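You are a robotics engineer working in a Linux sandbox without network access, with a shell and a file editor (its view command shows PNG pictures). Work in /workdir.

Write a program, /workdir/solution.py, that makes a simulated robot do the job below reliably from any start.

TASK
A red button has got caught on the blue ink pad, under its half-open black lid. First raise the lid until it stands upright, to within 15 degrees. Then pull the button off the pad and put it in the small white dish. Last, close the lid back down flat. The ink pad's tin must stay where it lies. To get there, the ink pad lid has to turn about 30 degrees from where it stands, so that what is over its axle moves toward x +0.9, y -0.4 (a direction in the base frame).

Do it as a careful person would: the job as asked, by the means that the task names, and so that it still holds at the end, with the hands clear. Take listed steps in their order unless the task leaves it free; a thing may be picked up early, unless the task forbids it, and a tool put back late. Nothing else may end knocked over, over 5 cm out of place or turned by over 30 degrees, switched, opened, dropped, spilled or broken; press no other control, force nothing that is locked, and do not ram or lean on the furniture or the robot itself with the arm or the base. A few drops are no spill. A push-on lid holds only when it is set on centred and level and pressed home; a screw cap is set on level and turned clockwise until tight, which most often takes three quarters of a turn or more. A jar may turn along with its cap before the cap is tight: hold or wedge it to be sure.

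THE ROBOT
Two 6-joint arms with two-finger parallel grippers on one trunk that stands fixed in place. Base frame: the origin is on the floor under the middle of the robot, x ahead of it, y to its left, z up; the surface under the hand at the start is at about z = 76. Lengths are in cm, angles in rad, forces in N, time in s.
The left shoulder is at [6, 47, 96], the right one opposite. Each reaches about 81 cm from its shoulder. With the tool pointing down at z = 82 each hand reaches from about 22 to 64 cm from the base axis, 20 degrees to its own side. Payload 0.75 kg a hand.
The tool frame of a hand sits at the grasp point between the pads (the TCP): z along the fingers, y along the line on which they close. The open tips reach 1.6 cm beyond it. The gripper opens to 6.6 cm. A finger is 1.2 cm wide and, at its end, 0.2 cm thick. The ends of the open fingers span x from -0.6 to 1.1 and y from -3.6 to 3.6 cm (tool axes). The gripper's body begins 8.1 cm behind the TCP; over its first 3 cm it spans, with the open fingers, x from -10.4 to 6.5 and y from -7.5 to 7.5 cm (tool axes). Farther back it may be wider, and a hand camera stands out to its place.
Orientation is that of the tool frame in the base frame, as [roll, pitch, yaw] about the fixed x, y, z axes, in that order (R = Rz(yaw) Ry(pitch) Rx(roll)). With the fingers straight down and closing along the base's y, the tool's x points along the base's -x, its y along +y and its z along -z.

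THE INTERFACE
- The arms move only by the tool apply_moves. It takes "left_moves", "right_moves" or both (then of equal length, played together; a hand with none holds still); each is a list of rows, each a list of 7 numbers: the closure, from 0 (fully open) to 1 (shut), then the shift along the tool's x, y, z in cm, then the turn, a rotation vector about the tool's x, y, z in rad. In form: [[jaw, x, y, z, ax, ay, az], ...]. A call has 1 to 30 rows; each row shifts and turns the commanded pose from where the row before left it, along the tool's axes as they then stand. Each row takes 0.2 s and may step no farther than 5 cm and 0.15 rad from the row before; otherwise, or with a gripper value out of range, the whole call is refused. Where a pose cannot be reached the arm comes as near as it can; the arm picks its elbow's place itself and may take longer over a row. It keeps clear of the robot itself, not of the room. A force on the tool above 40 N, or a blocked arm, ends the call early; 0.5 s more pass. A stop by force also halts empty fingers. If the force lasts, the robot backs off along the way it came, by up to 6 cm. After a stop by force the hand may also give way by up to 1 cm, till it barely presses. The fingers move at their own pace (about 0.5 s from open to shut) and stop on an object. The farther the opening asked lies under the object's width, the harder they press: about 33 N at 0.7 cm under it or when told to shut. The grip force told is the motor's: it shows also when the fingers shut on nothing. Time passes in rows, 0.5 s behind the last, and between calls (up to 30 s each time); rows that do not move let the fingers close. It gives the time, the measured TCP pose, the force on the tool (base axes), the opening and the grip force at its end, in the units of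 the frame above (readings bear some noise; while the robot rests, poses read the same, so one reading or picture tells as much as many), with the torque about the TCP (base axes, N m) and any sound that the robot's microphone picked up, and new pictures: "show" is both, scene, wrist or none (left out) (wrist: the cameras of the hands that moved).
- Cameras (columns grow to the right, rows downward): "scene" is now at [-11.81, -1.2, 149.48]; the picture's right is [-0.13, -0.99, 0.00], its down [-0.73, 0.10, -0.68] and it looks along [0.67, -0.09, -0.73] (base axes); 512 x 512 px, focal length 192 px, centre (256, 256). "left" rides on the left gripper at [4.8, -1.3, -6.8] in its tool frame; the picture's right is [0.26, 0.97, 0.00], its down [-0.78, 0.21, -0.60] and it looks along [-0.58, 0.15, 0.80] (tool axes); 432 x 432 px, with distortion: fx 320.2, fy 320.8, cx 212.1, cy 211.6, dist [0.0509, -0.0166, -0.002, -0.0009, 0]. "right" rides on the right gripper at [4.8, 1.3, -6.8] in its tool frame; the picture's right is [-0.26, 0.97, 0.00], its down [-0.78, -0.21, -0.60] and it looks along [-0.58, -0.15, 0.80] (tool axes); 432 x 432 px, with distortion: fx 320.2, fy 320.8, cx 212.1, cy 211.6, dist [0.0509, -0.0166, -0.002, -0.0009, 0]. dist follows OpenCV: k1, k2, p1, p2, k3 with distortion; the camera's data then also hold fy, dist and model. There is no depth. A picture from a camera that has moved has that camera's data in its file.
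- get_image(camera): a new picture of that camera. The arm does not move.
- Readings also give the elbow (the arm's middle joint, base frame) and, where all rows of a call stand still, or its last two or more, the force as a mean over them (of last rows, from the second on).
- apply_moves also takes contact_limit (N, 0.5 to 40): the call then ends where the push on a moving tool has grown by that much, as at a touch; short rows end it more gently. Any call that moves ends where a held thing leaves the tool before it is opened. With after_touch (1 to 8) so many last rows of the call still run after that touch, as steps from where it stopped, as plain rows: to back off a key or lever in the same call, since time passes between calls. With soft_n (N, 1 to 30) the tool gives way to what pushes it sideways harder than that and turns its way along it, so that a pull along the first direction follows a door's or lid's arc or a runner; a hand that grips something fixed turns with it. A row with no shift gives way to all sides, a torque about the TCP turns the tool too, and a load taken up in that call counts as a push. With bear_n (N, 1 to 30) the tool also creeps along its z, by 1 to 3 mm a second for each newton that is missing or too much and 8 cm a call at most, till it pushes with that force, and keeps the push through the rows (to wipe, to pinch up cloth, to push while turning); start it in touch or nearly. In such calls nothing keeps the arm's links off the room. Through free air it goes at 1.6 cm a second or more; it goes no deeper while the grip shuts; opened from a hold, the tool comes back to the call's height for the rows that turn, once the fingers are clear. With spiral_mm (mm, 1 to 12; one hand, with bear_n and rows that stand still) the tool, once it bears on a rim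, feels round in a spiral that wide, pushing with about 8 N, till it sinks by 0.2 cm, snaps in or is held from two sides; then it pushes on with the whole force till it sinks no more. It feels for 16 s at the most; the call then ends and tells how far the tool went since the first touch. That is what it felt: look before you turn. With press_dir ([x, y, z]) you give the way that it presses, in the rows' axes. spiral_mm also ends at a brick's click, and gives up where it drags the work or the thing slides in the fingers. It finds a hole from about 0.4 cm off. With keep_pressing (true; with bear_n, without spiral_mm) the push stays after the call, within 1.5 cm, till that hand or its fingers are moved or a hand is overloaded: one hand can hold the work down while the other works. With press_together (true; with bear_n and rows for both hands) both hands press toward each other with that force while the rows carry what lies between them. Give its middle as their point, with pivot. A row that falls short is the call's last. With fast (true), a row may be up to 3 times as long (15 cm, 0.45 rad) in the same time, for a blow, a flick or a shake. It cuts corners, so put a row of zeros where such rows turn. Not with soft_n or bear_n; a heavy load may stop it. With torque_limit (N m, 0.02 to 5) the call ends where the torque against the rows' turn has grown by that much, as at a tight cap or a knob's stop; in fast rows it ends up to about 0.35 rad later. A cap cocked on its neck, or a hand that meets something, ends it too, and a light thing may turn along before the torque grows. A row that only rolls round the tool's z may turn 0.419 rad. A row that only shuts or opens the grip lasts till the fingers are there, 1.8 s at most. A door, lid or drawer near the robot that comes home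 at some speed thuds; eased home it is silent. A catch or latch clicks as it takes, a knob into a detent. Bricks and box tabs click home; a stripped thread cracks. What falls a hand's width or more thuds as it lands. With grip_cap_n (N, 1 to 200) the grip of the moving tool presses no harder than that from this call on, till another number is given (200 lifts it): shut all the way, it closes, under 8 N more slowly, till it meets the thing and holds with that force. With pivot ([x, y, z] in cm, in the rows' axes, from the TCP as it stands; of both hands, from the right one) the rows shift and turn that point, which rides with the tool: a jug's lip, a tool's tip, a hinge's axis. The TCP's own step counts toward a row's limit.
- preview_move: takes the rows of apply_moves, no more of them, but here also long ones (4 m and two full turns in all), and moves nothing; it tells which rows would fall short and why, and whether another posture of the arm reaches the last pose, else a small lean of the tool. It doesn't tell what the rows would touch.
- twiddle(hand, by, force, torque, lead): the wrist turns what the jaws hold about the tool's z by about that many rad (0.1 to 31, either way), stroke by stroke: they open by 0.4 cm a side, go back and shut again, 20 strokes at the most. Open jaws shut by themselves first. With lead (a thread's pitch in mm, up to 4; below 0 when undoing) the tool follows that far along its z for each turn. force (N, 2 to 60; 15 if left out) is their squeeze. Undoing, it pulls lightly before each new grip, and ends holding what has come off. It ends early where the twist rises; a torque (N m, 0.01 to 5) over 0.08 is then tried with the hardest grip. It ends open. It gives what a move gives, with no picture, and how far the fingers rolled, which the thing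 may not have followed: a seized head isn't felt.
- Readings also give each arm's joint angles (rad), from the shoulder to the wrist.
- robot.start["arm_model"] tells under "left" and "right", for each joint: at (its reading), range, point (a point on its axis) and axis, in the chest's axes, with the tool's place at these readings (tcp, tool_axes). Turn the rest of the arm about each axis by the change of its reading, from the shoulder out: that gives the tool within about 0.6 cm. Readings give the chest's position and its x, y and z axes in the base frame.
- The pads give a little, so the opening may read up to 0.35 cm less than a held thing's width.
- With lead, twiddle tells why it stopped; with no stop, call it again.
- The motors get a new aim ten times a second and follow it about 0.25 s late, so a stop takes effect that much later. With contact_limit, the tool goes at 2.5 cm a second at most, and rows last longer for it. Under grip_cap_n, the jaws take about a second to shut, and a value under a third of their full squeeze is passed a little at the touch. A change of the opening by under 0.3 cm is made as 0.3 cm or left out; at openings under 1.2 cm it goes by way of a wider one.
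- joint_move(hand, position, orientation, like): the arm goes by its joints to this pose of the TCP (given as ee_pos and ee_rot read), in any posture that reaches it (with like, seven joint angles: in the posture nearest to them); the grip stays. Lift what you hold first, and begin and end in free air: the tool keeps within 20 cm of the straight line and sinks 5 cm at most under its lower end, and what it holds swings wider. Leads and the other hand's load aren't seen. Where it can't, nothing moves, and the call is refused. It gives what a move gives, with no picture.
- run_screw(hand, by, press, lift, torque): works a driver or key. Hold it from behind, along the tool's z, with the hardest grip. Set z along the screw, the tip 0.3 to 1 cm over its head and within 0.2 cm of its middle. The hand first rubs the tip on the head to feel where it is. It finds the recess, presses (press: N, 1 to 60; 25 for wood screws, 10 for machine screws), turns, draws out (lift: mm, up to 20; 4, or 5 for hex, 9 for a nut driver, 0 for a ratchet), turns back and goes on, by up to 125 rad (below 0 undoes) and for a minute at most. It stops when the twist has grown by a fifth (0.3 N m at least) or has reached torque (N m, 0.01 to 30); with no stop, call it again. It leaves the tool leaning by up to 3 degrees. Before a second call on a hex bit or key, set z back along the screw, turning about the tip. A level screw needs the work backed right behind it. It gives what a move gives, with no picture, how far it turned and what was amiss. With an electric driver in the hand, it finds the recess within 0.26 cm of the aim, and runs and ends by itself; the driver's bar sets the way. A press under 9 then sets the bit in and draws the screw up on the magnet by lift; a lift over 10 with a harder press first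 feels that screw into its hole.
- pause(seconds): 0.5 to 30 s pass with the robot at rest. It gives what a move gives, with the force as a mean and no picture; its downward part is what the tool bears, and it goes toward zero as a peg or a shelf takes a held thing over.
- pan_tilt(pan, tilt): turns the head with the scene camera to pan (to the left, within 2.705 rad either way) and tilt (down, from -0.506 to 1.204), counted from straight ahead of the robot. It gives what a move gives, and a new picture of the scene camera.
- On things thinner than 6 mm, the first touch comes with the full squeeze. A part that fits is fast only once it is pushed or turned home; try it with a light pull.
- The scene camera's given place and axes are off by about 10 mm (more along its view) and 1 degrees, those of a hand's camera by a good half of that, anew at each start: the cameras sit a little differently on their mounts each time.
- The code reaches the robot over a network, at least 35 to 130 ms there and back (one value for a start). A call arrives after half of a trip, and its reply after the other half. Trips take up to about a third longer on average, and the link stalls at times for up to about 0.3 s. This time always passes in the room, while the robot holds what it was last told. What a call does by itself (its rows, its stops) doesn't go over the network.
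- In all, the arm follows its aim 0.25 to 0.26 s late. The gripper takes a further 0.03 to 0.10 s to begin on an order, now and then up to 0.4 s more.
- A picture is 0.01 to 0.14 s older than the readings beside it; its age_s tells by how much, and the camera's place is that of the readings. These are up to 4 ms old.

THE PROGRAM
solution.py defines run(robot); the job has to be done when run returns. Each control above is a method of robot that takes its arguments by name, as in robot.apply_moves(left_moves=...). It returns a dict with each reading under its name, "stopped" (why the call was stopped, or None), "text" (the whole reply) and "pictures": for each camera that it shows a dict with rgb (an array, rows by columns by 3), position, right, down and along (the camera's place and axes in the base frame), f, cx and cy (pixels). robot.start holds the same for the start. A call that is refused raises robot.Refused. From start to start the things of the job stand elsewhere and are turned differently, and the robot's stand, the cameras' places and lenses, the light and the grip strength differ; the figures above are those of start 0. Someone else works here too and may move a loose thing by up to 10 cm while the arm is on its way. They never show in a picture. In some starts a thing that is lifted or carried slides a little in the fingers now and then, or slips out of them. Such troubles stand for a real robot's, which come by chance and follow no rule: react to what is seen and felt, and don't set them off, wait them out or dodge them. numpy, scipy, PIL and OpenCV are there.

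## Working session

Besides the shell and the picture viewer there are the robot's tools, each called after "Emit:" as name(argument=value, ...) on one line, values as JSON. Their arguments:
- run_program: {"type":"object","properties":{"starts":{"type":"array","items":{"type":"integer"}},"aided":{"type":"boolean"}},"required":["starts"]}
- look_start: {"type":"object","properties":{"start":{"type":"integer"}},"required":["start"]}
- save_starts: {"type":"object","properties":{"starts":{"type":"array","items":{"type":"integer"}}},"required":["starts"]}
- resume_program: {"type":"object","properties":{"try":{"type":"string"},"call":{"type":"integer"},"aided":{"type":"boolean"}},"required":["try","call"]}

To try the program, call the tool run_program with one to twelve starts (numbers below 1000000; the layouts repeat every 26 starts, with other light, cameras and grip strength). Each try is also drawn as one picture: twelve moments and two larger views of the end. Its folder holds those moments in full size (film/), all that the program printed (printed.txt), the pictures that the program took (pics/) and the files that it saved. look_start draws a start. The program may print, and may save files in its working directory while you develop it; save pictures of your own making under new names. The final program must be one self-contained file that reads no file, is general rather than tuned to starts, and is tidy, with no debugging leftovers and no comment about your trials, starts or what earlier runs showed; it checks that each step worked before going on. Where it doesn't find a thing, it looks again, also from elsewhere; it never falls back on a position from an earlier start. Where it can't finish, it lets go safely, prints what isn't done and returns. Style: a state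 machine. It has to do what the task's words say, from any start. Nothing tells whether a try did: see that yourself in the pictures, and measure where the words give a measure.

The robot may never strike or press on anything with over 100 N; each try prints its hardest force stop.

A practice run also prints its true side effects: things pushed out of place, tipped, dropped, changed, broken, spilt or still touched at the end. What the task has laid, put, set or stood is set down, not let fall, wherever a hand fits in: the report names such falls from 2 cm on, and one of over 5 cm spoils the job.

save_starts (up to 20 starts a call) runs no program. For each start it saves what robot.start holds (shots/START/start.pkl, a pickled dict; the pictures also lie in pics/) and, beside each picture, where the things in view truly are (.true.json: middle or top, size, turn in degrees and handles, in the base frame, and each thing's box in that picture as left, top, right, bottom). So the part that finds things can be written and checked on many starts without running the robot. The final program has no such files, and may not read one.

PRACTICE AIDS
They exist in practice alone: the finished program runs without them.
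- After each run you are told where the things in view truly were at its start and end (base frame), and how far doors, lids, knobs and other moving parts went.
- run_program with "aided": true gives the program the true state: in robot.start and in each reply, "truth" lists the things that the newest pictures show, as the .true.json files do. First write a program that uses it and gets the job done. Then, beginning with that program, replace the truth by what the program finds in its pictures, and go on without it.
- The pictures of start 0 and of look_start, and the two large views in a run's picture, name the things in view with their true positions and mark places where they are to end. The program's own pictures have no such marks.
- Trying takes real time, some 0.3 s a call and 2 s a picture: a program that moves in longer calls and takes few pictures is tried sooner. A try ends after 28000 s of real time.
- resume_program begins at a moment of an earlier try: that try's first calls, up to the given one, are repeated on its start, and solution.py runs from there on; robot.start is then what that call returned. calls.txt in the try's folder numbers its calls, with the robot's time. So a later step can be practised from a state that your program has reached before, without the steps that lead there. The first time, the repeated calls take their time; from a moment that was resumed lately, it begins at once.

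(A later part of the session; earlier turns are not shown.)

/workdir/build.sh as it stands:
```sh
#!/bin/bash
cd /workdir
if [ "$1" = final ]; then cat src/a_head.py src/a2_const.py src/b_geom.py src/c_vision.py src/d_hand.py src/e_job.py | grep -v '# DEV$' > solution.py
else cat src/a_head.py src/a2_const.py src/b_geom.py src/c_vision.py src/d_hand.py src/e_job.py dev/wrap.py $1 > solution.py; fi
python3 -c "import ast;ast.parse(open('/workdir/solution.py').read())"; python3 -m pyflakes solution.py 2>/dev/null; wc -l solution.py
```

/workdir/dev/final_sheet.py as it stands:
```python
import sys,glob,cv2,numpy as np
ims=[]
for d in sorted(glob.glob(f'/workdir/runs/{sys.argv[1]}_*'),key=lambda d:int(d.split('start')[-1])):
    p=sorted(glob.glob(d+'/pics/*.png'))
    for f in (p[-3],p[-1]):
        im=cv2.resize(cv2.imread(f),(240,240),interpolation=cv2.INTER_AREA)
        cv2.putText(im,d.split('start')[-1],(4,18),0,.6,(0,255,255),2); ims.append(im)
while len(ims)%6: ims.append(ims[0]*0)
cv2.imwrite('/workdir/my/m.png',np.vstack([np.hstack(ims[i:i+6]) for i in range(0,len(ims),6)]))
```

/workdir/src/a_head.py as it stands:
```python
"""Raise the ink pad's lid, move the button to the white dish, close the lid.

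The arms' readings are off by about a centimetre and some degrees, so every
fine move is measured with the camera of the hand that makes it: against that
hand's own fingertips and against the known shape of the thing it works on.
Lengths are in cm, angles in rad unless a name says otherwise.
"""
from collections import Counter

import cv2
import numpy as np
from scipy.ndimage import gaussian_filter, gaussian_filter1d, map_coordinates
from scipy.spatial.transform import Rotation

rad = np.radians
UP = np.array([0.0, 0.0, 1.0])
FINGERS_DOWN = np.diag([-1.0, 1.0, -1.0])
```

Emit:
run_program(starts=[336,337,355,342,353,358,340,351,381,368,343,352])

```text
start 336: the program ran to its end; ended at 125 s after 64 calls; force stops 0; side effects: none; picture: runs/028_start336/film.png
truly, at the start (base frame, cm): ink pad lid middle [42.6, -11.0, 80.3], turned to 59.7 degrees (shut 0.0, open 180.0); button middle [41.8, -8.8, 77.4], turned -104.0 degrees; bead dish top [49.5, 6.3, 77.0], turned -90.0 degrees; ink pad middle [40.5, -10.0, 76.6], turned -115.0 degrees; white bead dish middle [49.5, 6.3, 77.8], turned -90.0 degrees; small findings box lid middle [60.1, -14.8, 78.1], turned 137.0 degrees; small findings box middle [60.1, -14.8, 77.3], turned 137.0 degrees; coral floss skein middle [49.5, 31.2, 76.7], turned -92.0 degrees
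truly, at the end (base frame, cm): ink pad lid middle [40.6, -9.9, 77.4], turned to -0.0 degrees (shut 0.0, open 180.0); bead dish top [49.5, 6.3, 77.0], turned -90.0 degrees; coral floss skein middle [49.5, 31.2, 76.7], turned -92.0 degrees; ink pad middle [40.6, -9.9, 76.6], turned -115.0 degrees; teal floss skein middle [51.9, 31.0, 76.7], turned -89.0 degrees; yellow floss skein middle [54.3, 30.8, 76.7], turned -90.0 degrees; floss tray middle [54.5, 31.0, 77.1], turned -90.0 degrees; white bead dish middle [49.5, 6.3, 77.8], turned -90.0 degrees; small hoop inner ring middle [55.0, 50.5, 76.5], turned -90.0 degrees; small hoop outer ring middle [55.7, 50.5, 76.5], turned -90.0 degrees; tailor's chalk middle [56.2, -49.3, 76.3], turned -55.0 degrees; small findings box lid middle [60.1, -14.8, 78.1], turned 137.0 degrees; small findings box middle [60.1, -14.8, 77.3], turned 137.0 degrees
truly, parts that move: ink pad lid turns from 0 (shut) to 180 (open) degrees: 59.7 at the start, -0 to 94.3 on the way, -0 at the end; seed bead organiser lid turns from 0 (shut) to 180 (open) degrees: -0 at the start, -0 to -0 on the way, -0 at the end; cut bead organiser lid turns from 0 (shut) to 180 (open) degrees: -0 at the start, -0 to -0 on the way, -0 at the end
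set_down: the right hand was stopped: stopped in row 8 (right hand): the held thing left the tool; the commanded pose is now the measured one
Done.

start 337: the program ran to its end; ended at 124 s after 66 calls; force stops 0; side effects: none; picture: runs/028_start337/film.png
truly, at the start (base frame, cm): ink pad lid middle [42.6, -11.0, 80.3], turned to 59.7 degrees (shut 0.0, open 180.0); button middle [41.0, -10.6, 77.4], turned 4.0 degrees; bead dish top [49.5, 6.3, 77.0], turned -90.0 degrees; white bead dish middle [49.5, 6.3, 77.8], turned -90.0 degrees; ink pad middle [40.5, -10.0, 76.6], turned -115.0 degrees; tailor's chalk middle [56.2, -49.4, 76.3], turned -55.0 degrees; cut bead organiser lid middle [69.7, -27.3, 78.6], turned to -0.0 degrees (shut 0.0, open 180.0); cut bead organiser middle [69.8, -27.2, 77.5], turned 137.0 degrees; black felt sheet middle [67.4, -14.8, 76.4], turned -90.0 degrees; coral floss skein middle [49.5, 31.2, 76.7], turned -92.0 degrees; grid mat middle [70.8, -15.0, 76.1], turned -90.0 degrees; teal floss skein middle [51.9, 31.0, 76.7], turned -89.0 degrees; seed bead organiser lid middle [67.8, -6.0, 78.6], turned to -0.0 degrees (shut 0.0, open 180.0); lilac floss skein middle [72.9, -12.5, 77.4], turned -91.0 degrees
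truly, at the end (base frame, cm): ink pad lid middle [40.4, -10.1, 77.4], turned to -0.0 degrees (shut 0.0, open 180.0); bead dish top [49.5, 6.3, 77.0], turned -90.0 degrees; coral floss skein middle [49.5, 31.2, 76.7], turned -92.0 degrees; ink pad middle [40.4, -10.1, 76.6], turned -115.0 degrees; teal floss skein middle [51.9, 31.0, 76.7], turned -89.0 degrees; yellow floss skein middle [54.3, 30.8, 76.7], turned -90.0 degrees; floss tray middle [54.5, 31.0, 77.1], turned -90.0 degrees; white bead dish middle [49.5, 6.3, 77.8], turned -90.0 degrees; tailor's chalk middle [56.2, -49.4, 76.3], turned -55.0 degrees; small hoop inner ring middle [55.0, 50.5, 76.5], turned -90.0 degrees; small hoop outer ring middle [55.7, 50.5, 76.5], turned -90.0 degrees; small findings box lid middle [60.1, -14.9, 78.1], turned 137.0 degrees; small findings box middle [60.1, -14.9, 77.3], turned 137.0 degrees
truly, parts that move: ink pad lid turns from 0 (shut) to 180 (open) degrees: 59.7 at the start, -0 to 91.4 on the way, -0 at the end; cut bead organiser lid turns from 0 (shut) to 180 (open) degrees: -0 at the start, -0 to -0 on the way, -0 at the end; seed bead organiser lid turns from 0 (shut) to 180 (open) degrees: -0 at the start, -0 to -0 on the way, -0 at the end
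Done.

start 355: the program ran to its end; ended at 123 s after 68 calls; force stops 0; side effects: none; picture: runs/028_start355/film.png
truly, at the start (base frame, cm): ink pad lid middle [42.6, -1.0, 80.3], turned to 59.7 degrees (shut 0.0, open 180.0); button middle [40.1, 2.5, 77.4], turned -95.0 degrees; bead dish top [49.5, 16.3, 77.0], turned -90.0 degrees; ink pad middle [40.5, 0.0, 76.6], turned -115.0 degrees; white bead dish middle [49.5, 16.3, 77.8], turned -90.0 degrees; small findings box lid middle [60.1, -4.9, 78.1], turned 137.0 degrees; coral floss skein middle [49.5, 41.2, 76.7], turned -92.0 degrees; small findings box middle [60.1, -4.9, 77.3], turned 137.0 degrees; teal floss skein middle [51.9, 41.0, 76.7], turned -89.0 degrees
truly, at the end (base frame, cm): ink pad lid middle [40.4, -0.3, 77.4], turned to -0.0 degrees (shut 0.0, open 180.0); bead dish top [49.8, 16.6, 77.0], turned -90.0 degrees; coral floss skein middle [49.5, 41.2, 76.7], turned -92.0 degrees; white bead dish middle [49.8, 16.6, 77.8], turned -90.0 degrees; teal floss skein middle [51.9, 41.0, 76.7], turned -89.0 degrees; yellow floss skein middle [54.3, 40.8, 76.7], turned -90.0 degrees; floss tray middle [54.5, 41.0, 77.1], turned -90.0 degrees; tailor's chalk middle [56.2, -39.4, 76.3], turned -55.0 degrees; ink pad middle [40.5, -0.3, 76.6], turned -115.0 degrees
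truly, parts that move: ink pad lid turns from 0 (shut) to 180 (open) degrees: 59.7 at the start, -0 to 94.5 on the way, -0 at the end; seed bead organiser lid turns from 0 (shut) to 180 (open) degrees: -0 at the start, -0 to -0 on the way, -0 at the end; cut bead organiser lid turns from 0 (shut) to 180 (open) degrees: -0 at the start, -0 to -0 on the way, -0 at the end
Done.

start 342: the program ran to its end; ended at 130 s after 71 calls; force stops 0; side effects: none; picture: runs/028_start342/film.png
truly, at the start (base frame, cm): ink pad lid middle [42.6, -1.0, 80.3], turned to 59.7 degrees (shut 0.0, open 180.0); button middle [41.6, 2.1, 77.4], turned -173.0 degrees; bead dish top [49.5, 16.3, 77.0], turned -90.0 degrees; white bead dish middle [49.5, 16.3, 77.8], turned -90.0 degrees; ink pad middle [40.5, 0.0, 76.6], turned -115.0 degrees; coral floss skein middle [49.5, 41.2, 76.7], turned -92.0 degrees; teal floss skein middle [51.9, 41.0, 76.7], turned -89.0 degrees; yellow floss skein middle [54.3, 40.8, 76.7], turned -90.0 degrees; floss tray middle [54.5, 41.0, 77.1], turned -90.0 degrees; small findings box lid middle [60.1, -4.9, 78.1], turned 137.0 degrees; small findings box middle [60.1, -4.9, 77.3], turned 137.0 degrees
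truly, at the end (base frame, cm): ink pad lid middle [40.5, 0.0, 77.4], turned to -0.0 degrees (shut 0.0, open 180.0); bead dish top [49.6, 16.4, 77.0], turned -90.0 degrees; coral floss skein middle [49.5, 41.2, 76.7], turned -92.0 degrees; white bead dish middle [49.6, 16.4, 77.8], turned -90.0 degrees; teal floss skein middle [51.9, 41.0, 76.7], turned -89.0 degrees; yellow floss skein middle [54.3, 40.8, 76.7], turned -90.0 degrees; floss tray middle [54.5, 41.0, 77.1], turned -90.0 degrees; tailor's chalk middle [56.2, -39.4, 76.3], turned -55.0 degrees; ink pad middle [40.5, 0.0, 76.6], turned -115.0 degrees
truly, parts that move: ink pad lid turns from 0 (shut) to 180 (open) degrees: 59.7 at the start, -0 to 92.9 on the way, -0 at the end; seed bead organiser lid turns from 0 (shut) to 180 (open) degrees: -0 at the start, -0 to -0 on the way, -0 at the end; cut bead organiser lid turns from 0 (shut) to 180 (open) degrees: -0 at the start, -0 to -0 on the way, -0 at the end
Done.

start 353: the program ran to its end; ended at 121 s after 68 calls; force stops 0; side effects: none; picture: runs/028_start353/film.png
truly, at the start (base frame, cm): ink pad lid middle [42.6, -1.0, 80.3], turned to 59.7 degrees (shut 0.0, open 180.0); button middle [40.6, 0.1, 77.4], turned -6.0 degrees; bead dish top [49.5, 16.3, 77.0], turned -90.0 degrees; white bead dish middle [49.5, 16.3, 77.8], turned -90.0 degrees; ink pad middle [40.5, 0.0, 76.6], turned -115.0 degrees; coral floss skein middle [49.5, 41.2, 76.7], turned -92.0 degrees; teal floss skein middle [51.9, 41.0, 76.7], turned -89.0 degrees; yellow floss skein middle [54.3, 40.8, 76.7], turned -90.0 degrees; floss tray middle [54.5, 41.0, 77.1], turned -90.0 degrees; small findings box lid middle [60.1, -4.8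, 78.1], turned 137.0 degrees
truly, at the end (base frame, cm): ink pad lid middle [40.4, -0.3, 77.4], turned to -0.0 degrees (shut 0.0, open 180.0); bead dish top [49.7, 16.5, 77.0], turned -90.0 degrees; coral floss skein middle [49.5, 41.2, 76.7], turned -92.0 degrees; white bead dish middle [49.7, 16.5, 77.8], turned -90.0 degrees; teal floss skein middle [51.9, 41.0, 76.7], turned -89.0 degrees; yellow floss skein middle [54.3, 40.8, 76.7], turned -90.0 degrees; floss tray middle [54.5, 41.0, 77.1], turned -90.0 degrees; tailor's chalk middle [56.2, -39.3, 76.3], turned -55.0 degrees; ink pad middle [40.4, -0.3, 76.6], turned -115.0 degrees
truly, parts that move: ink pad lid turns from 0 (shut) to 180 (open) degrees: 59.7 at the start, -0 to 92.4 on the way, -0 at the end; seed bead organiser lid turns from 0 (shut) to 180 (open) degrees: -0 at the start, -0 to -0 on the way, -0 at the end; cut bead organiser lid turns from 0 (shut) to 180 (open) degrees: -0 at the start, -0 to -0 on the way, -0 at the end
Done.

start 358: the program ran to its end; ended at 129 s after 69 calls; force stops 0; side effects: none; picture: runs/028_start358/film.png
truly, at the start (base frame, cm): ink pad lid middle [42.6, -1.0, 80.3], turned to 59.7 degrees (shut 0.0, open 180.0); button middle [40.4, 0.2, 77.4], turned 86.0 degrees; bead dish top [49.5, 16.3, 77.0], turned -90.0 degrees; white bead dish middle [49.5, 16.3, 77.8], turned -90.0 degrees; ink pad middle [40.5, 0.0, 76.6], turned -115.0 degrees; coral floss skein middle [49.5, 41.2, 76.7], turned -92.0 degrees; teal floss skein middle [51.9, 41.0, 76.7], turned -89.0 degrees; small findings box lid middle [60.1, -4.9, 78.1], turned 137.0 degrees; yellow floss skein middle [54.3, 40.8, 76.7], turned -90.0 degrees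; floss tray middle [54.5, 41.0, 77.1], turned -90.0 degrees; small findings box middle [60.1, -4.9, 77.3], turned 137.0 degrees; seed bead organiser lid middle [67.8, 4.0, 78.6], turned to -0.0 degrees (shut 0.0, open 180.0); black felt sheet middle [67.4, -4.8, 76.4], turned -90.0 degrees; seed bead organiser middle [67.9, 4.0, 77.5], turned 47.0 degrees
truly, at the end (base frame, cm): ink pad lid middle [40.5, 0.0, 77.4], turned to -0.0 degrees (shut 0.0, open 180.0); bead dish top [49.6, 16.3, 77.0], turned -90.0 degrees; coral floss skein middle [49.5, 41.2, 76.7], turned -92.0 degrees; white bead dish middle [49.6, 16.3, 77.8], turned -90.0 degrees; teal floss skein middle [51.9, 41.0, 76.7], turned -89.0 degrees; yellow floss skein middle [54.3, 40.8, 76.7], turned -90.0 degrees; floss tray middle [54.5, 41.0, 77.1], turned -90.0 degrees; tailor's chalk middle [56.2, -39.4, 76.3], turned -55.0 degrees; ink pad middle [40.5, 0.0, 76.6], turned -115.0 degrees
truly, parts that move: ink pad lid turns from 0 (shut) to 180 (open) degrees: 59.7 at the start, -0 to 92.7 on the way, -0 at the end; seed bead organiser lid turns from 0 (shut) to 180 (open) degrees: -0 at the start, -0 to -0 on the way, -0 at the end; cut bead organiser lid turns from 0 (shut) to 180 (open) degrees: -0 at the start, -0 to -0 on the way, -0 at the end
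Done.

start 340: the program ran to its end; ended at 125 s after 67 calls; force stops 0; side effects: none; picture: runs/028_start340/film.png
truly, at the start (base frame, cm): ink pad lid middle [42.6, -6.0, 80.3], turned to 59.7 degrees (shut 0.0, open 180.0); button middle [40.8, -3.8, 77.4], turned 101.0 degrees; bead dish top [49.5, 11.3, 77.0], turned -90.0 degrees; ink pad middle [40.5, -5.0, 76.6], turned -115.0 degrees; white bead dish middle [49.5, 11.3, 77.8], turned -90.0 degrees; small findings box lid middle [60.1, -9.8, 78.1], turned 137.0 degrees; small findings box middle [60.1, -9.8, 77.3], turned 137.0 degrees; coral floss skein middle [49.5, 36.2, 76.7], turned -92.0 degrees; teal floss skein middle [51.9, 36.0, 76.7], turned -89.0 degrees; tailor's chalk middle [56.2, -44.3, 76.3], turned -55.0 degrees; cut bead organiser lid middle [69.7, -22.3, 78.6], turned to -0.0 degrees (shut 0.0, open 180.0); yellow floss skein middle [54.3, 35.8, 76.7], turned -90.0 degrees; floss tray middle [54.5, 36.0, 77.1], turned -90.0 degrees; cut bead organiser middle [69.8, -22.2, 77.5], turned 137.0 degrees; black felt sheet middle [67.4, -9.8, 76.4], turned -90.0 degrees
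truly, at the end (base frame, cm): ink pad lid middle [40.6, -4.8, 77.4], turned to -0.0 degrees (shut 0.0, open 180.0); button middle [48.9, 11.8, 77.2], turned 78.0 degrees; bead dish top [49.4, 11.2, 77.0], turned -90.0 degrees; coral floss skein middle [49.5, 36.2, 76.7], turned -92.0 degrees; teal floss skein middle [51.9, 36.0, 76.7], turned -89.0 degrees; yellow floss skein middle [54.3, 35.8, 76.7], turned -90.0 degrees; floss tray middle [54.5, 36.0, 77.1], turned -90.0 degrees; ink pad middle [40.6, -4.8, 76.6], turned -115.0 degrees; white bead dish middle [49.4, 11.2, 77.8], turned -90.0 degrees; tailor's chalk middle [56.2, -44.3, 76.3], turned -55.0 degrees; small findings box lid middle [60.1, -9.8, 78.1], turned 137.0 degrees; small findings box middle [60.1, -9.8, 77.3], turned 137.0 degrees
truly, parts that move: ink pad lid turns from 0 (shut) to 180 (open) degrees: 59.7 at the start, -0 to 94.4 on the way, -0 at the end; cut bead organiser lid turns from 0 (shut) to 180 (open) degrees: -0 at the start, -0 to -0 on the way, -0 at the end; seed bead organiser lid turns from 0 (shut) to 180 (open) degrees: -0 at the start, -0 to -0 on the way, -0 at the end
Done.

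start 351: the program ran to its end; ended at 133 s after 72 calls; force stops 0; side effects: none; picture: runs/028_start351/film.png
truly, at the start (base frame, cm): ink pad lid middle [42.6, -6.0, 80.3], turned to 59.7 degrees (shut 0.0, open 180.0); button middle [42.1, -2.9, 77.4], turned -139.0 degrees; bead dish top [49.5, 11.3, 77.0], turned -90.0 degrees; white bead dish middle [49.5, 11.3, 77.8], turned -90.0 degrees; ink pad middle [40.5, -5.0, 76.6], turned -115.0 degrees; coral floss skein middle [49.5, 36.2, 76.7], turned -92.0 degrees; teal floss skein middle [51.9, 36.0, 76.7], turned -89.0 degrees; yellow floss skein middle [54.3, 35.8, 76.7], turned -90.0 degrees; floss tray middle [54.5, 36.0, 77.1], turned -90.0 degrees; small findings box lid middle [60.1, -9.8, 78.1], turned 137.0 degrees; small findings box middle [60.1, -9.8, 77.3], turned 137.0 degrees
truly, at the end (base frame, cm): ink pad lid middle [40.6, -4.9, 77.4], turned to -0.0 degrees (shut 0.0, open 180.0); button middle [49.6, 11.2, 77.2], turned -150.0 degrees; bead dish top [49.5, 11.3, 77.0], turned -90.0 degrees; coral floss skein middle [49.5, 36.2, 76.7], turned -92.0 degrees; teal floss skein middle [51.9, 36.0, 76.7], turned -89.0 degrees; yellow floss skein middle [54.3, 35.8, 76.7], turned -90.0 degrees; floss tray middle [54.5, 36.0, 77.1], turned -90.0 degrees; ink pad middle [40.6, -4.9, 76.6], turned -115.0 degrees; white bead dish middle [49.5, 11.3, 77.8], turned -90.0 degrees; tailor's chalk middle [56.2, -44.3, 76.3], turned -55.0 degrees; small findings box lid middle [60.1, -9.8, 78.1], turned 137.0 degrees; small findings box middle [60.1, -9.8, 77.3], turned 137.0 degrees
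truly, parts that move: ink pad lid turns from 0 (shut) to 180 (open) degrees: 59.7 at the start, -0 to 93.6 on the way, -0 at the end; seed bead organiser lid turns from 0 (shut) to 180 (open) degrees: -0 at the start, -0 to -0 on the way, -0 at the end; cut bead organiser lid turns from 0 (shut) to 180 (open) degrees: -0 at the start, -0 to -0 on the way, -0 at the end
Done.

start 381: the program ran to its end; ended at 126 s after 72 calls; force stops 0; side effects: none; picture: runs/028_start381/film.png
truly, at the start (base frame, cm): ink pad lid middle [42.6, -1.0, 80.3], turned to 59.7 degrees (shut 0.0, open 180.0); button middle [40.1, 2.5, 77.4], turned -95.0 degrees; bead dish top [49.5, 16.3, 77.0], turned -90.0 degrees; ink pad middle [40.5, 0.0, 76.6], turned -115.0 degrees; small findings box lid middle [60.1, -4.8, 78.1], turned 137.0 degrees; small findings box middle [60.1, -4.8, 77.3], turned 137.0 degrees; white bead dish middle [49.5, 16.3, 77.8], turned -90.0 degrees; black felt sheet middle [67.4, -4.8, 76.4], turned -90.0 degrees; seed bead organiser lid middle [67.8, 4.0, 78.6], turned to -0.0 degrees (shut 0.0, open 180.0); cut bead organiser lid middle [69.7, -17.3, 78.6], turned to -0.0 degrees (shut 0.0, open 180.0); seed bead organiser middle [67.9, 4.0, 77.5], turned 47.0 degrees
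truly, at the end (base frame, cm): ink pad lid middle [40.7, 0.2, 77.4], turned to -0.0 degrees (shut 0.0, open 180.0); button middle [49.0, 16.2, 77.2], turned -91.0 degrees; bead dish top [49.3, 16.0, 77.0], turned -90.0 degrees; coral floss skein middle [49.5, 41.2, 76.7], turned -92.0 degrees; white bead dish middle [49.3, 16.0, 77.8], turned -90.0 degrees; teal floss skein middle [51.9, 41.0, 76.7], turned -89.0 degrees; yellow floss skein middle [54.3, 40.8, 76.7], turned -90.0 degrees; floss tray middle [54.5, 41.0, 77.1], turned -90.0 degrees; tailor's chalk middle [56.2, -39.3, 76.3], turned -55.0 degrees; ink pad middle [40.7, 0.2, 76.6], turned -115.0 degrees
truly, parts that move: ink pad lid turns from 0 (shut) to 180 (open) degrees: 59.7 at the start, -0 to 95.5 on the way, -0 at the end; seed bead organiser lid turns from 0 (shut) to 180 (open) degrees: -0 at the start, -0 to -0 on the way, -0 at the end; cut bead organiser lid turns from 0 (shut) to 180 (open) degrees: -0 at the start, -0 to -0 on the way, -0 at the end
Done.

start 368: the program ran to its end; ended at 128 s after 69 calls; force stops 0; side effects: none; picture: runs/028_start368/film.png
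truly, at the start (base frame, cm): ink pad lid middle [42.6, -1.0, 80.3], turned to 59.7 degrees (shut 0.0, open 180.0); button middle [41.6, 2.1, 77.4], turned -173.0 degrees; bead dish top [49.5, 16.3, 77.0], turned -90.0 degrees; ink pad middle [40.5, 0.0, 76.6], turned -115.0 degrees; white bead dish middle [49.5, 16.3, 77.8], turned -90.0 degrees; small findings box lid middle [60.1, -4.8, 78.1], turned 137.0 degrees; small findings box middle [60.1, -4.8, 77.3], turned 137.0 degrees; coral floss skein middle [49.5, 41.2, 76.7], turned -92.0 degrees; teal floss skein middle [51.9, 41.0, 76.7], turned -89.0 degrees; black felt sheet middle [67.4, -4.8, 76.4], turned -90.0 degrees; yellow floss skein middle [54.3, 40.8, 76.7], turned -90.0 degrees
truly, at the end (base frame, cm): ink pad lid middle [40.5, 0.2, 77.4], turned to -0.0 degrees (shut 0.0, open 180.0); bead dish top [49.6, 16.4, 77.0], turned -91.0 degrees; coral floss skein middle [49.5, 41.2, 76.7], turned -92.0 degrees; white bead dish middle [49.6, 16.4, 77.8], turned -91.0 degrees; teal floss skein middle [51.9, 41.0, 76.7], turned -89.0 degrees; yellow floss skein middle [54.3, 40.8, 76.7], turned -90.0 degrees; floss tray middle [54.5, 41.0, 77.1], turned -90.0 degrees; tailor's chalk middle [56.2, -39.3, 76.3], turned -55.0 degrees; ink pad middle [40.5, 0.2, 76.6], turned -115.0 degrees
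truly, parts that move: ink pad lid turns from 0 (shut) to 180 (open) degrees: 59.7 at the start, -0 to 94 on the way, -0 at the end; seed bead organiser lid turns from 0 (shut) to 180 (open) degrees: -0 at the start, -0 to -0 on the way, -0 at the end; cut bead organiser lid turns from 0 (shut) to 180 (open) degrees: -0 at the start, -0 to -0 on the way, -0 at the end
Done.

start 343: the program ran to its end; ended at 124 s after 67 calls; force stops 0; side effects: none; picture: runs/028_start343/film.png
truly, at the start (base frame, cm): ink pad lid middle [42.6, -11.0, 80.3], turned to 59.7 degrees (shut 0.0, open 180.0); button middle [40.3, -12.7, 77.4], turned 175.0 degrees; bead dish top [49.5, 6.3, 77.0], turned -90.0 degrees; ink pad middle [40.5, -10.0, 76.6], turned -115.0 degrees; white bead dish middle [49.5, 6.3, 77.8], turned -90.0 degrees; small findings box lid middle [60.1, -14.8, 78.1], turned 137.0 degrees; small findings box middle [60.1, -14.8, 77.3], turned 137.0 degrees; coral floss skein middle [49.5, 31.2, 76.7], turned -92.0 degrees
truly, at the end (base frame, cm): ink pad lid middle [40.6, -9.7, 77.4], turned to -0.0 degrees (shut 0.0, open 180.0); bead dish top [49.8, 6.2, 77.0], turned -98.0 degrees; coral floss skein middle [49.5, 31.2, 76.7], turned -92.0 degrees; teal floss skein middle [51.9, 31.0, 76.7], turned -89.0 degrees; ink pad middle [40.6, -9.7, 76.6], turned -115.0 degrees; yellow floss skein middle [54.3, 30.8, 76.7], turned -90.0 degrees; floss tray middle [54.5, 31.0, 77.1], turned -90.0 degrees; white bead dish middle [49.8, 6.2, 77.8], turned -98.0 degrees; tailor's chalk middle [56.2, -49.3, 76.3], turned -55.0 degrees; small hoop inner ring middle [55.0, 50.5, 76.5], turned -90.0 degrees; small hoop outer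 ring middle [55.7, 50.5, 76.5], turned -90.0 degrees; small findings box lid middle [60.1, -14.8, 78.1], turned 137.0 degrees; small findings box middle [60.1, -14.8, 77.3], turned 137.0 degrees
truly, parts that move: ink pad lid turns from 0 (shut) to 180 (open) degrees: 59.7 at the start, -0 to 91.8 on the way, -0 at the end; seed bead organiser lid turns from 0 (shut) to 180 (open) degrees: -0 at the start, -0 to -0 on the way, -0 at the end; cut bead organiser lid turns from 0 (shut) to 180 (open) degrees: -0 at the start, -0 to -0 on the way, -0 at the end
Done.

start 352: the program ran to its end; ended at 140 s after 75 calls; force stops 0; side effects: none; picture: runs/028_start352/film.png
truly, at the start (base frame, cm): ink pad lid middle [42.6, -11.0, 80.3], turned to 59.7 degrees (shut 0.0, open 180.0); button middle [42.7, -6.8, 77.4], turned -83.0 degrees; bead dish top [49.5, 6.3, 77.0], turned -90.0 degrees; ink pad middle [40.5, -10.0, 76.6], turned -115.0 degrees; small findings box lid middle [60.1, -14.9, 78.1], turned 137.0 degrees; small findings box middle [60.1, -14.9, 77.3], turned 137.0 degrees; white bead dish middle [49.5, 6.3, 77.8], turned -90.0 degrees; cut bead organiser lid middle [69.7, -27.3, 78.6], turned to -0.0 degrees (shut 0.0, open 180.0); cut bead organiser middle [69.8, -27.2, 77.5], turned 137.0 degrees; black felt sheet middle [67.4, -14.8, 76.4], turned -90.0 degrees; tailor's chalk middle [56.2, -49.4, 76.3], turned -55.0 degrees; seed bead organiser lid middle [67.8, -6.0, 78.6], turned to -0.0 degrees (shut 0.0, open 180.0); grid mat middle [70.8, -15.0, 76.1], turned -90.0 degrees; seed bead organiser middle [67.9, -6.0, 77.5], turned 47.0 degrees; lilac floss skein middle [72.9, -12.5, 77.4], turned -91.0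 degrees; magenta floss skein middle [72.1, -11.4, 77.2], turned -90.0 degrees
truly, at the end (base frame, cm): ink pad lid middle [40.6, -9.8, 77.4], turned to -0.0 degrees (shut 0.0, open 180.0); bead dish top [49.4, 6.3, 77.0], turned -90.0 degrees; coral floss skein middle [49.5, 31.2, 76.7], turned -92.0 degrees; ink pad middle [40.7, -9.8, 76.6], turned -115.0 degrees; teal floss skein middle [51.9, 31.0, 76.7], turned -89.0 degrees; yellow floss skein middle [54.3, 30.8, 76.7], turned -90.0 degrees; floss tray middle [54.5, 31.0, 77.1], turned -90.0 degrees; white bead dish middle [49.4, 6.3, 77.8], turned -90.0 degrees; small hoop inner ring middle [55.0, 50.5, 76.5], turned -90.0 degrees; small hoop outer ring middle [55.7, 50.5, 76.5], turned -90.0 degrees; tailor's chalk middle [56.2, -49.4, 76.3], turned -55.0 degrees; small findings box lid middle [60.1, -14.9, 78.1], turned 137.0 degrees; small findings box middle [60.1, -14.9, 77.3], turned 137.0 degrees
truly, parts that move: ink pad lid turns from 0 (shut) to 180 (open) degrees: 59.7 at the start, -0 to 93.1 on the way, -0 at the end; cut bead organiser lid turns from 0 (shut) to 180 (open) degrees: -0 at the start, -0 to -0 on the way, -0 at the end; seed bead organiser lid turns from 0 (shut) to 180 (open) degrees: -0 at the start, -0 to -0 on the way, -0 at the end
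Done.
```

```bash
cd /workdir && python3 dev/final_sheet.py 028; cat runs/028_*/printed.txt | sort | uniq -c; cp solution.py my/solution_028.py
```

```text
     12 Done.
      1 set_down: the right hand was stopped: stopped in row 8 (right hand): the held thing left the tool; the commanded pose is now the measured one
```

View /workdir/my/m.png

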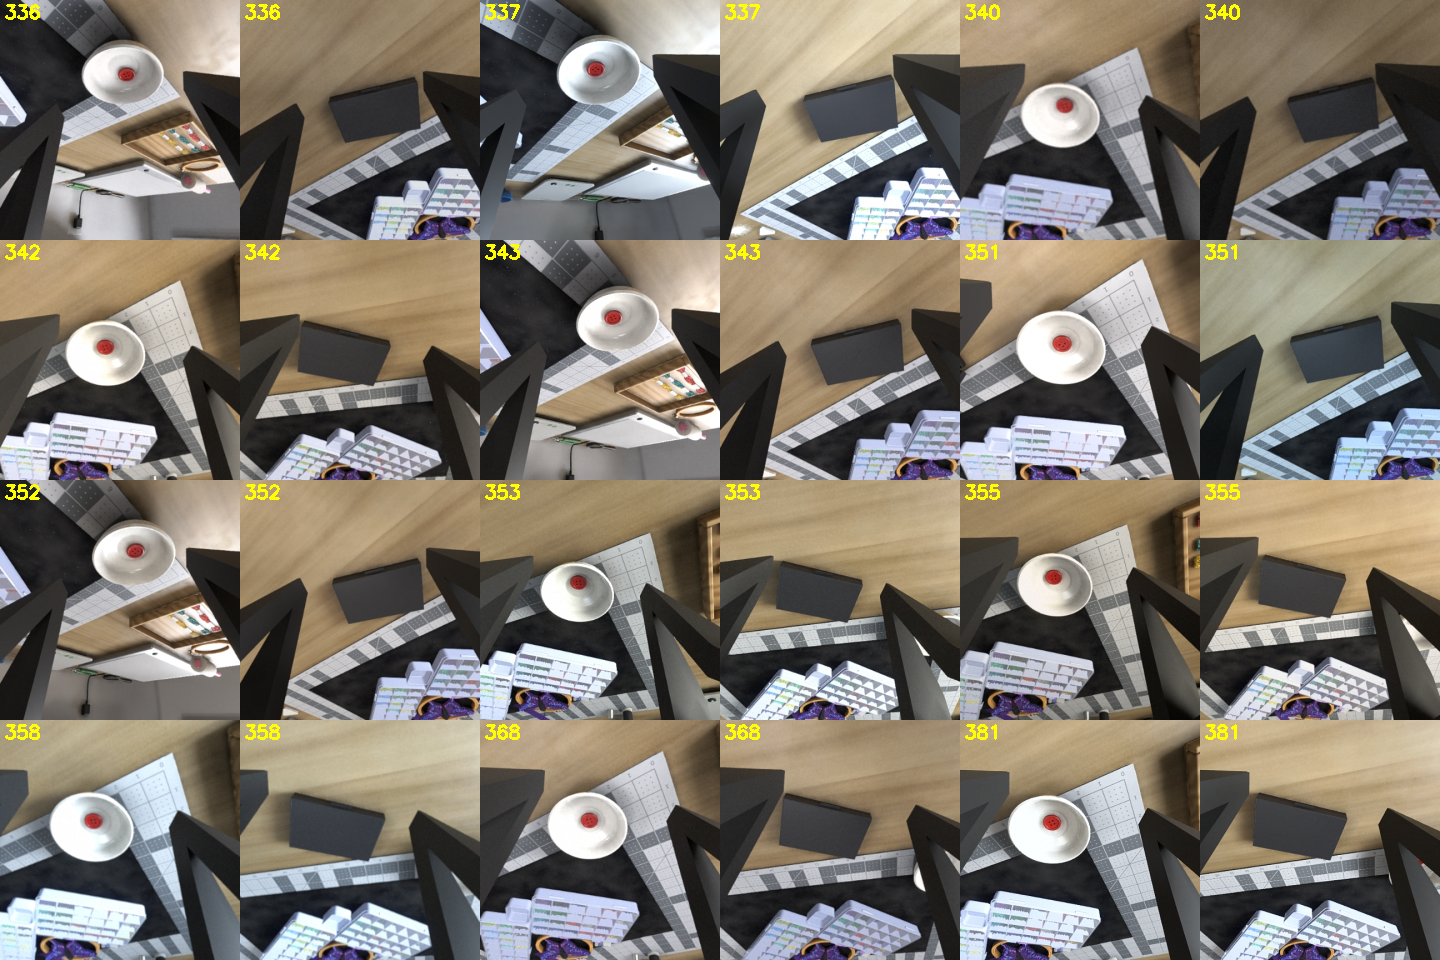

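```bash
cd /workdir && ./build.sh
```

```text
1287 solution.py
```

Emit:
run_program(starts=[336,343], aided=true)

```text
start 336: the program ran to its end; ended at 132 s after 71 calls; force stops 0; side effects: none; picture: runs/029_start336/film.png
truly, at the start (base frame, cm): ink pad lid middle [42.6, -11.0, 80.3], turned to 59.7 degrees (shut 0.0, open 180.0); button middle [41.8, -8.8, 77.4], turned -104.0 degrees; bead dish top [49.5, 6.3, 77.0], turned -90.0 degrees; ink pad middle [40.5, -10.0, 76.6], turned -115.0 degrees; white bead dish middle [49.5, 6.3, 77.8], turned -90.0 degrees; small findings box lid middle [60.1, -14.8, 78.1], turned 137.0 degrees; small findings box middle [60.1, -14.8, 77.3], turned 137.0 degrees; coral floss skein middle [49.5, 31.2, 76.7], turned -92.0 degrees
truly, at the end (base frame, cm): ink pad lid middle [40.7, -9.7, 77.4], turned to -0.0 degrees (shut 0.0, open 180.0); bead dish top [49.2, 6.2, 77.0], turned -94.0 degrees; coral floss skein middle [49.5, 31.2, 76.7], turned -92.0 degrees; ink pad middle [40.7, -9.7, 76.6], turned -115.0 degrees; teal floss skein middle [51.9, 31.0, 76.7], turned -89.0 degrees; yellow floss skein middle [54.3, 30.8, 76.7], turned -90.0 degrees; floss tray middle [54.5, 31.0, 77.1], turned -90.0 degrees; white bead dish middle [49.2, 6.2, 77.8], turned -94.0 degrees; small hoop inner ring middle [55.0, 50.5, 76.5], turned -90.0 degrees; small hoop outer ring middle [55.7, 50.5, 76.5], turned -90.0 degrees; tailor's chalk middle [56.2, -49.3, 76.3], turned -55.0 degrees; small findings box lid middle [60.1, -14.8, 78.1], turned 137.0 degrees; small findings box middle [60.1, -14.8, 77.3], turned 137.0 degrees
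truly, parts that move: ink pad lid turns from 0 (shut) to 180 (open) degrees: 59.7 at the start, -0 to 93.5 on the way, -0 at the end; seed bead organiser lid turns from 0 (shut) to 180 (open) degrees: -0 at the start, -0 to -0 on the way, -0 at the end; cut bead organiser lid turns from 0 (shut) to 180 (open) degrees: -0 at the start, -0 to -0 on the way, -0 at the end

start 343: the program ran to its end; ended at 123 s after 67 calls; force stops 0; side effects: none; picture: runs/029_start343/film.png
truly, at the start (base frame, cm): ink pad lid middle [42.6, -11.0, 80.3], turned to 59.7 degrees (shut 0.0, open 180.0); button middle [40.3, -12.7, 77.4], turned 175.0 degrees; bead dish top [49.5, 6.3, 77.0], turned -90.0 degrees; ink pad middle [40.5, -10.0, 76.6], turned -115.0 degrees; white bead dish middle [49.5, 6.3, 77.8], turned -90.0 degrees; small findings box lid middle [60.1, -14.8, 78.1], turned 137.0 degrees; small findings box middle [60.1, -14.8, 77.3], turned 137.0 degrees; coral floss skein middle [49.5, 31.2, 76.7], turned -92.0 degrees
truly, at the end (base frame, cm): ink pad lid middle [40.5, -10.0, 77.4], turned to -0.0 degrees (shut 0.0, open 180.0); bead dish top [49.6, 6.3, 77.0], turned -92.0 degrees; coral floss skein middle [49.5, 31.2, 76.7], turned -92.0 degrees; ink pad middle [40.5, -10.0, 76.6], turned -115.0 degrees; teal floss skein middle [51.9, 31.0, 76.7], turned -89.0 degrees; yellow floss skein middle [54.3, 30.8, 76.7], turned -90.0 degrees; floss tray middle [54.5, 31.0, 77.1], turned -90.0 degrees; white bead dish middle [49.6, 6.3, 77.8], turned -92.0 degrees; tailor's chalk middle [56.2, -49.3, 76.3], turned -55.0 degrees; small hoop inner ring middle [55.0, 50.5, 76.5], turned -90.0 degrees; small hoop outer ring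 middle [55.7, 50.5, 76.5], turned -90.0 degrees; small findings box middle [60.1, -14.8, 77.3], turned 137.0 degrees
truly, parts that move: ink pad lid turns from 0 (shut) to 180 (open) degrees: 59.7 at the start, -0 to 90.8 on the way, -0 at the end; seed bead organiser lid turns from 0 (shut) to 180 (open) degrees: -0 at the start, -0 to -0 on the way, -0 at the end; cut bead organiser lid turns from 0 (shut) to 180 (open) degrees: -0 at the start, -0 to -0 on the way, -0 at the end
```

```bash
cd /workdir && ./build.sh final; python3 dev/sum.py 029; for s in 336 343; do echo "--- $s"; sed -n '/== carry/,/== find_button/p' runs/029_start$s/printed.txt | grep -v -E 'pic |route' | sed 's/ lag.*open/ open/' | cut -c1-130 | tail -22; done
```

```text
1239 solution.py
336: .. grasp carry set_down find_button .. | y-10 tin 0.0/0.4 lid 93.3/93.5/-0.0 dish 0.3 btn [-0.2  0.5 -0.6] pics 17
      r 6.0 dz 0.13 [-0.19  0.02  0.12] 2.04
343: .. grasp carry set_down find_button .. | y-10 tin 0.0/0.0 lid 90.7/90.8/-0.0 dish 0.1 btn [ 0.3  0.1 -0.6] pics 16
      r 9.0 dz -0.03 [ 0.2   0.03 -0.05] 2.05
--- 336
== set_down
   ## truth button [49.4, 6.7, 81.1] -21.0 33 None
        r  4 at [49.41  6.57 80.26] err [ 0.17  0.08 -0.06] [ 0.  -0.1 -0.2] open 2.07 F [-18 -21   3]
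   ## truth button [49.3, 6.6, 78.5] -21.0 33 None
        r  7 at [49.18  6.41 77.67] err [-0.07 -0.08  0.01] [ 0.1 -0.3  0.4] open 2.07 F [4 3 5]
   ## truth button [49.2, 6.5, 78.1] -21.0 33 None
        sink 0.40 behind 0.00 at [49.04  6.38 77.27] to 77.21 F [ -9 -10   5]
   ## truth button [49.2, 6.6, 78.2] -21.0 33 None
        sink -0.03 behind 0.18 at [49.08  6.43 77.3 ] to 77.21 F [-2 -3  4]
   ## truth button [49.2, 6.6, 78.0] -21.0 33 None
        sink 0.20 behind 0.13 at [49.07  6.42 77.1 ] to 77.21 F [ -9 -10   6]
   ## truth button [49.2, 6.6, 77.8] -21.0 33 None
        sink 0.17 behind 0.11 at [49.09  6.43 76.93] to 77.21 F [ -9 -12   6]
        sink 0.04 behind 0.22 at [49.11  6.44 76.89] to 77.21 F [-13 -15   6]
   ## truth button [49.2, 6.7, 77.3] -22.0 3 None
   ## truth white bead dish [49.3, 6.2, 77.9] -93.0 3 None
   ## truth button [49.1, 6.6, 77.3] -23.0 3 None
   ## truth white bead dish [49.2, 6.2, 77.9] -94.0 3 None
   ## truth button [49.0, 6.7, 77.2] -23.0 0 None
   ## truth white bead dish [49.2, 6.2, 77.8] -94.0 0 None
        r 11 at [48.99  6.54 80.6 ] err [-0.04  0.02 -0.18] [-0.2  0.3  0. ] open 2.96 F [ 4  4 -9]
== find_button
--- 343
   ## truth button [39.9, -12.5, 87.6] 174.0 1 None
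        r  3 at [ 39.78 -12.    87.67] err [-0.29  0.06  0.17] [-0.2 -0.1  0.1] open 2.04 F [ 0  0 -9]
   ## truth button [48.7, 4.8, 86.6] -96.0 34 None
        r 20 at [48.8   5.06 87.34] err [ 0.14 -0.04 -0.16] [-0.4 -0.2  0.1] open 2.04 F [-14 -14   2]
   ## truth button [48.3, 4.7, 80.9] -96.0 34 None
        r  3 at [48.61  4.99 81.58] err [-0.06 -0.11 -0.22] [-0.3  0.2 -0.3] open 2.04 F [2 1 5]
      dish fit 0.92 58 [49.97  6.69 79.66] [-2.33 -2.36]
== set_down
   ## truth button [49.8, 6.5, 80.9] -96.0 34 None
        r  2 at [50.01  6.84 81.67] err [0.04 0.15 0.2 ] [ 0.5  0.1 -0. ] open 2.04 F [-16 -16   4]
   ## truth button [49.7, 6.2, 77.8] -96.0 34 None
        r  8 at [49.92  6.5  78.53] err [-0.05 -0.19 -0.28] [-0.3  0.1  0.1] open 2.04 F [3 3 4]
   ## truth button [49.7, 6.4, 77.9] -95.0 34 None
        sink -0.07 behind 0.22 at [49.97  6.68 78.6 ] to 78.36 F [-6 -7  5]
   ## truth button [49.8, 6.4, 77.8] -96.0 34 None
   ## truth button [49.9, 6.5, 77.2] -98.0 0 None
   ## truth button [49.9, 6.4, 77.2] -98.0 1 None
   ## truth white bead dish [49.5, 6.3, 77.8] -90.0 1 None
   ## truth button [49.9, 6.4, 77.2] -100.0 0 None
   ## truth white bead dish [49.6, 6.3, 77.8] -92.0 0 None
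        r 11 at [50.07  6.66 82.04] err [ 0.01  0.06 -0.49] [-0.2  0.1  0.2] open 3.04 F [ 0  1 -9]
== find_button
```

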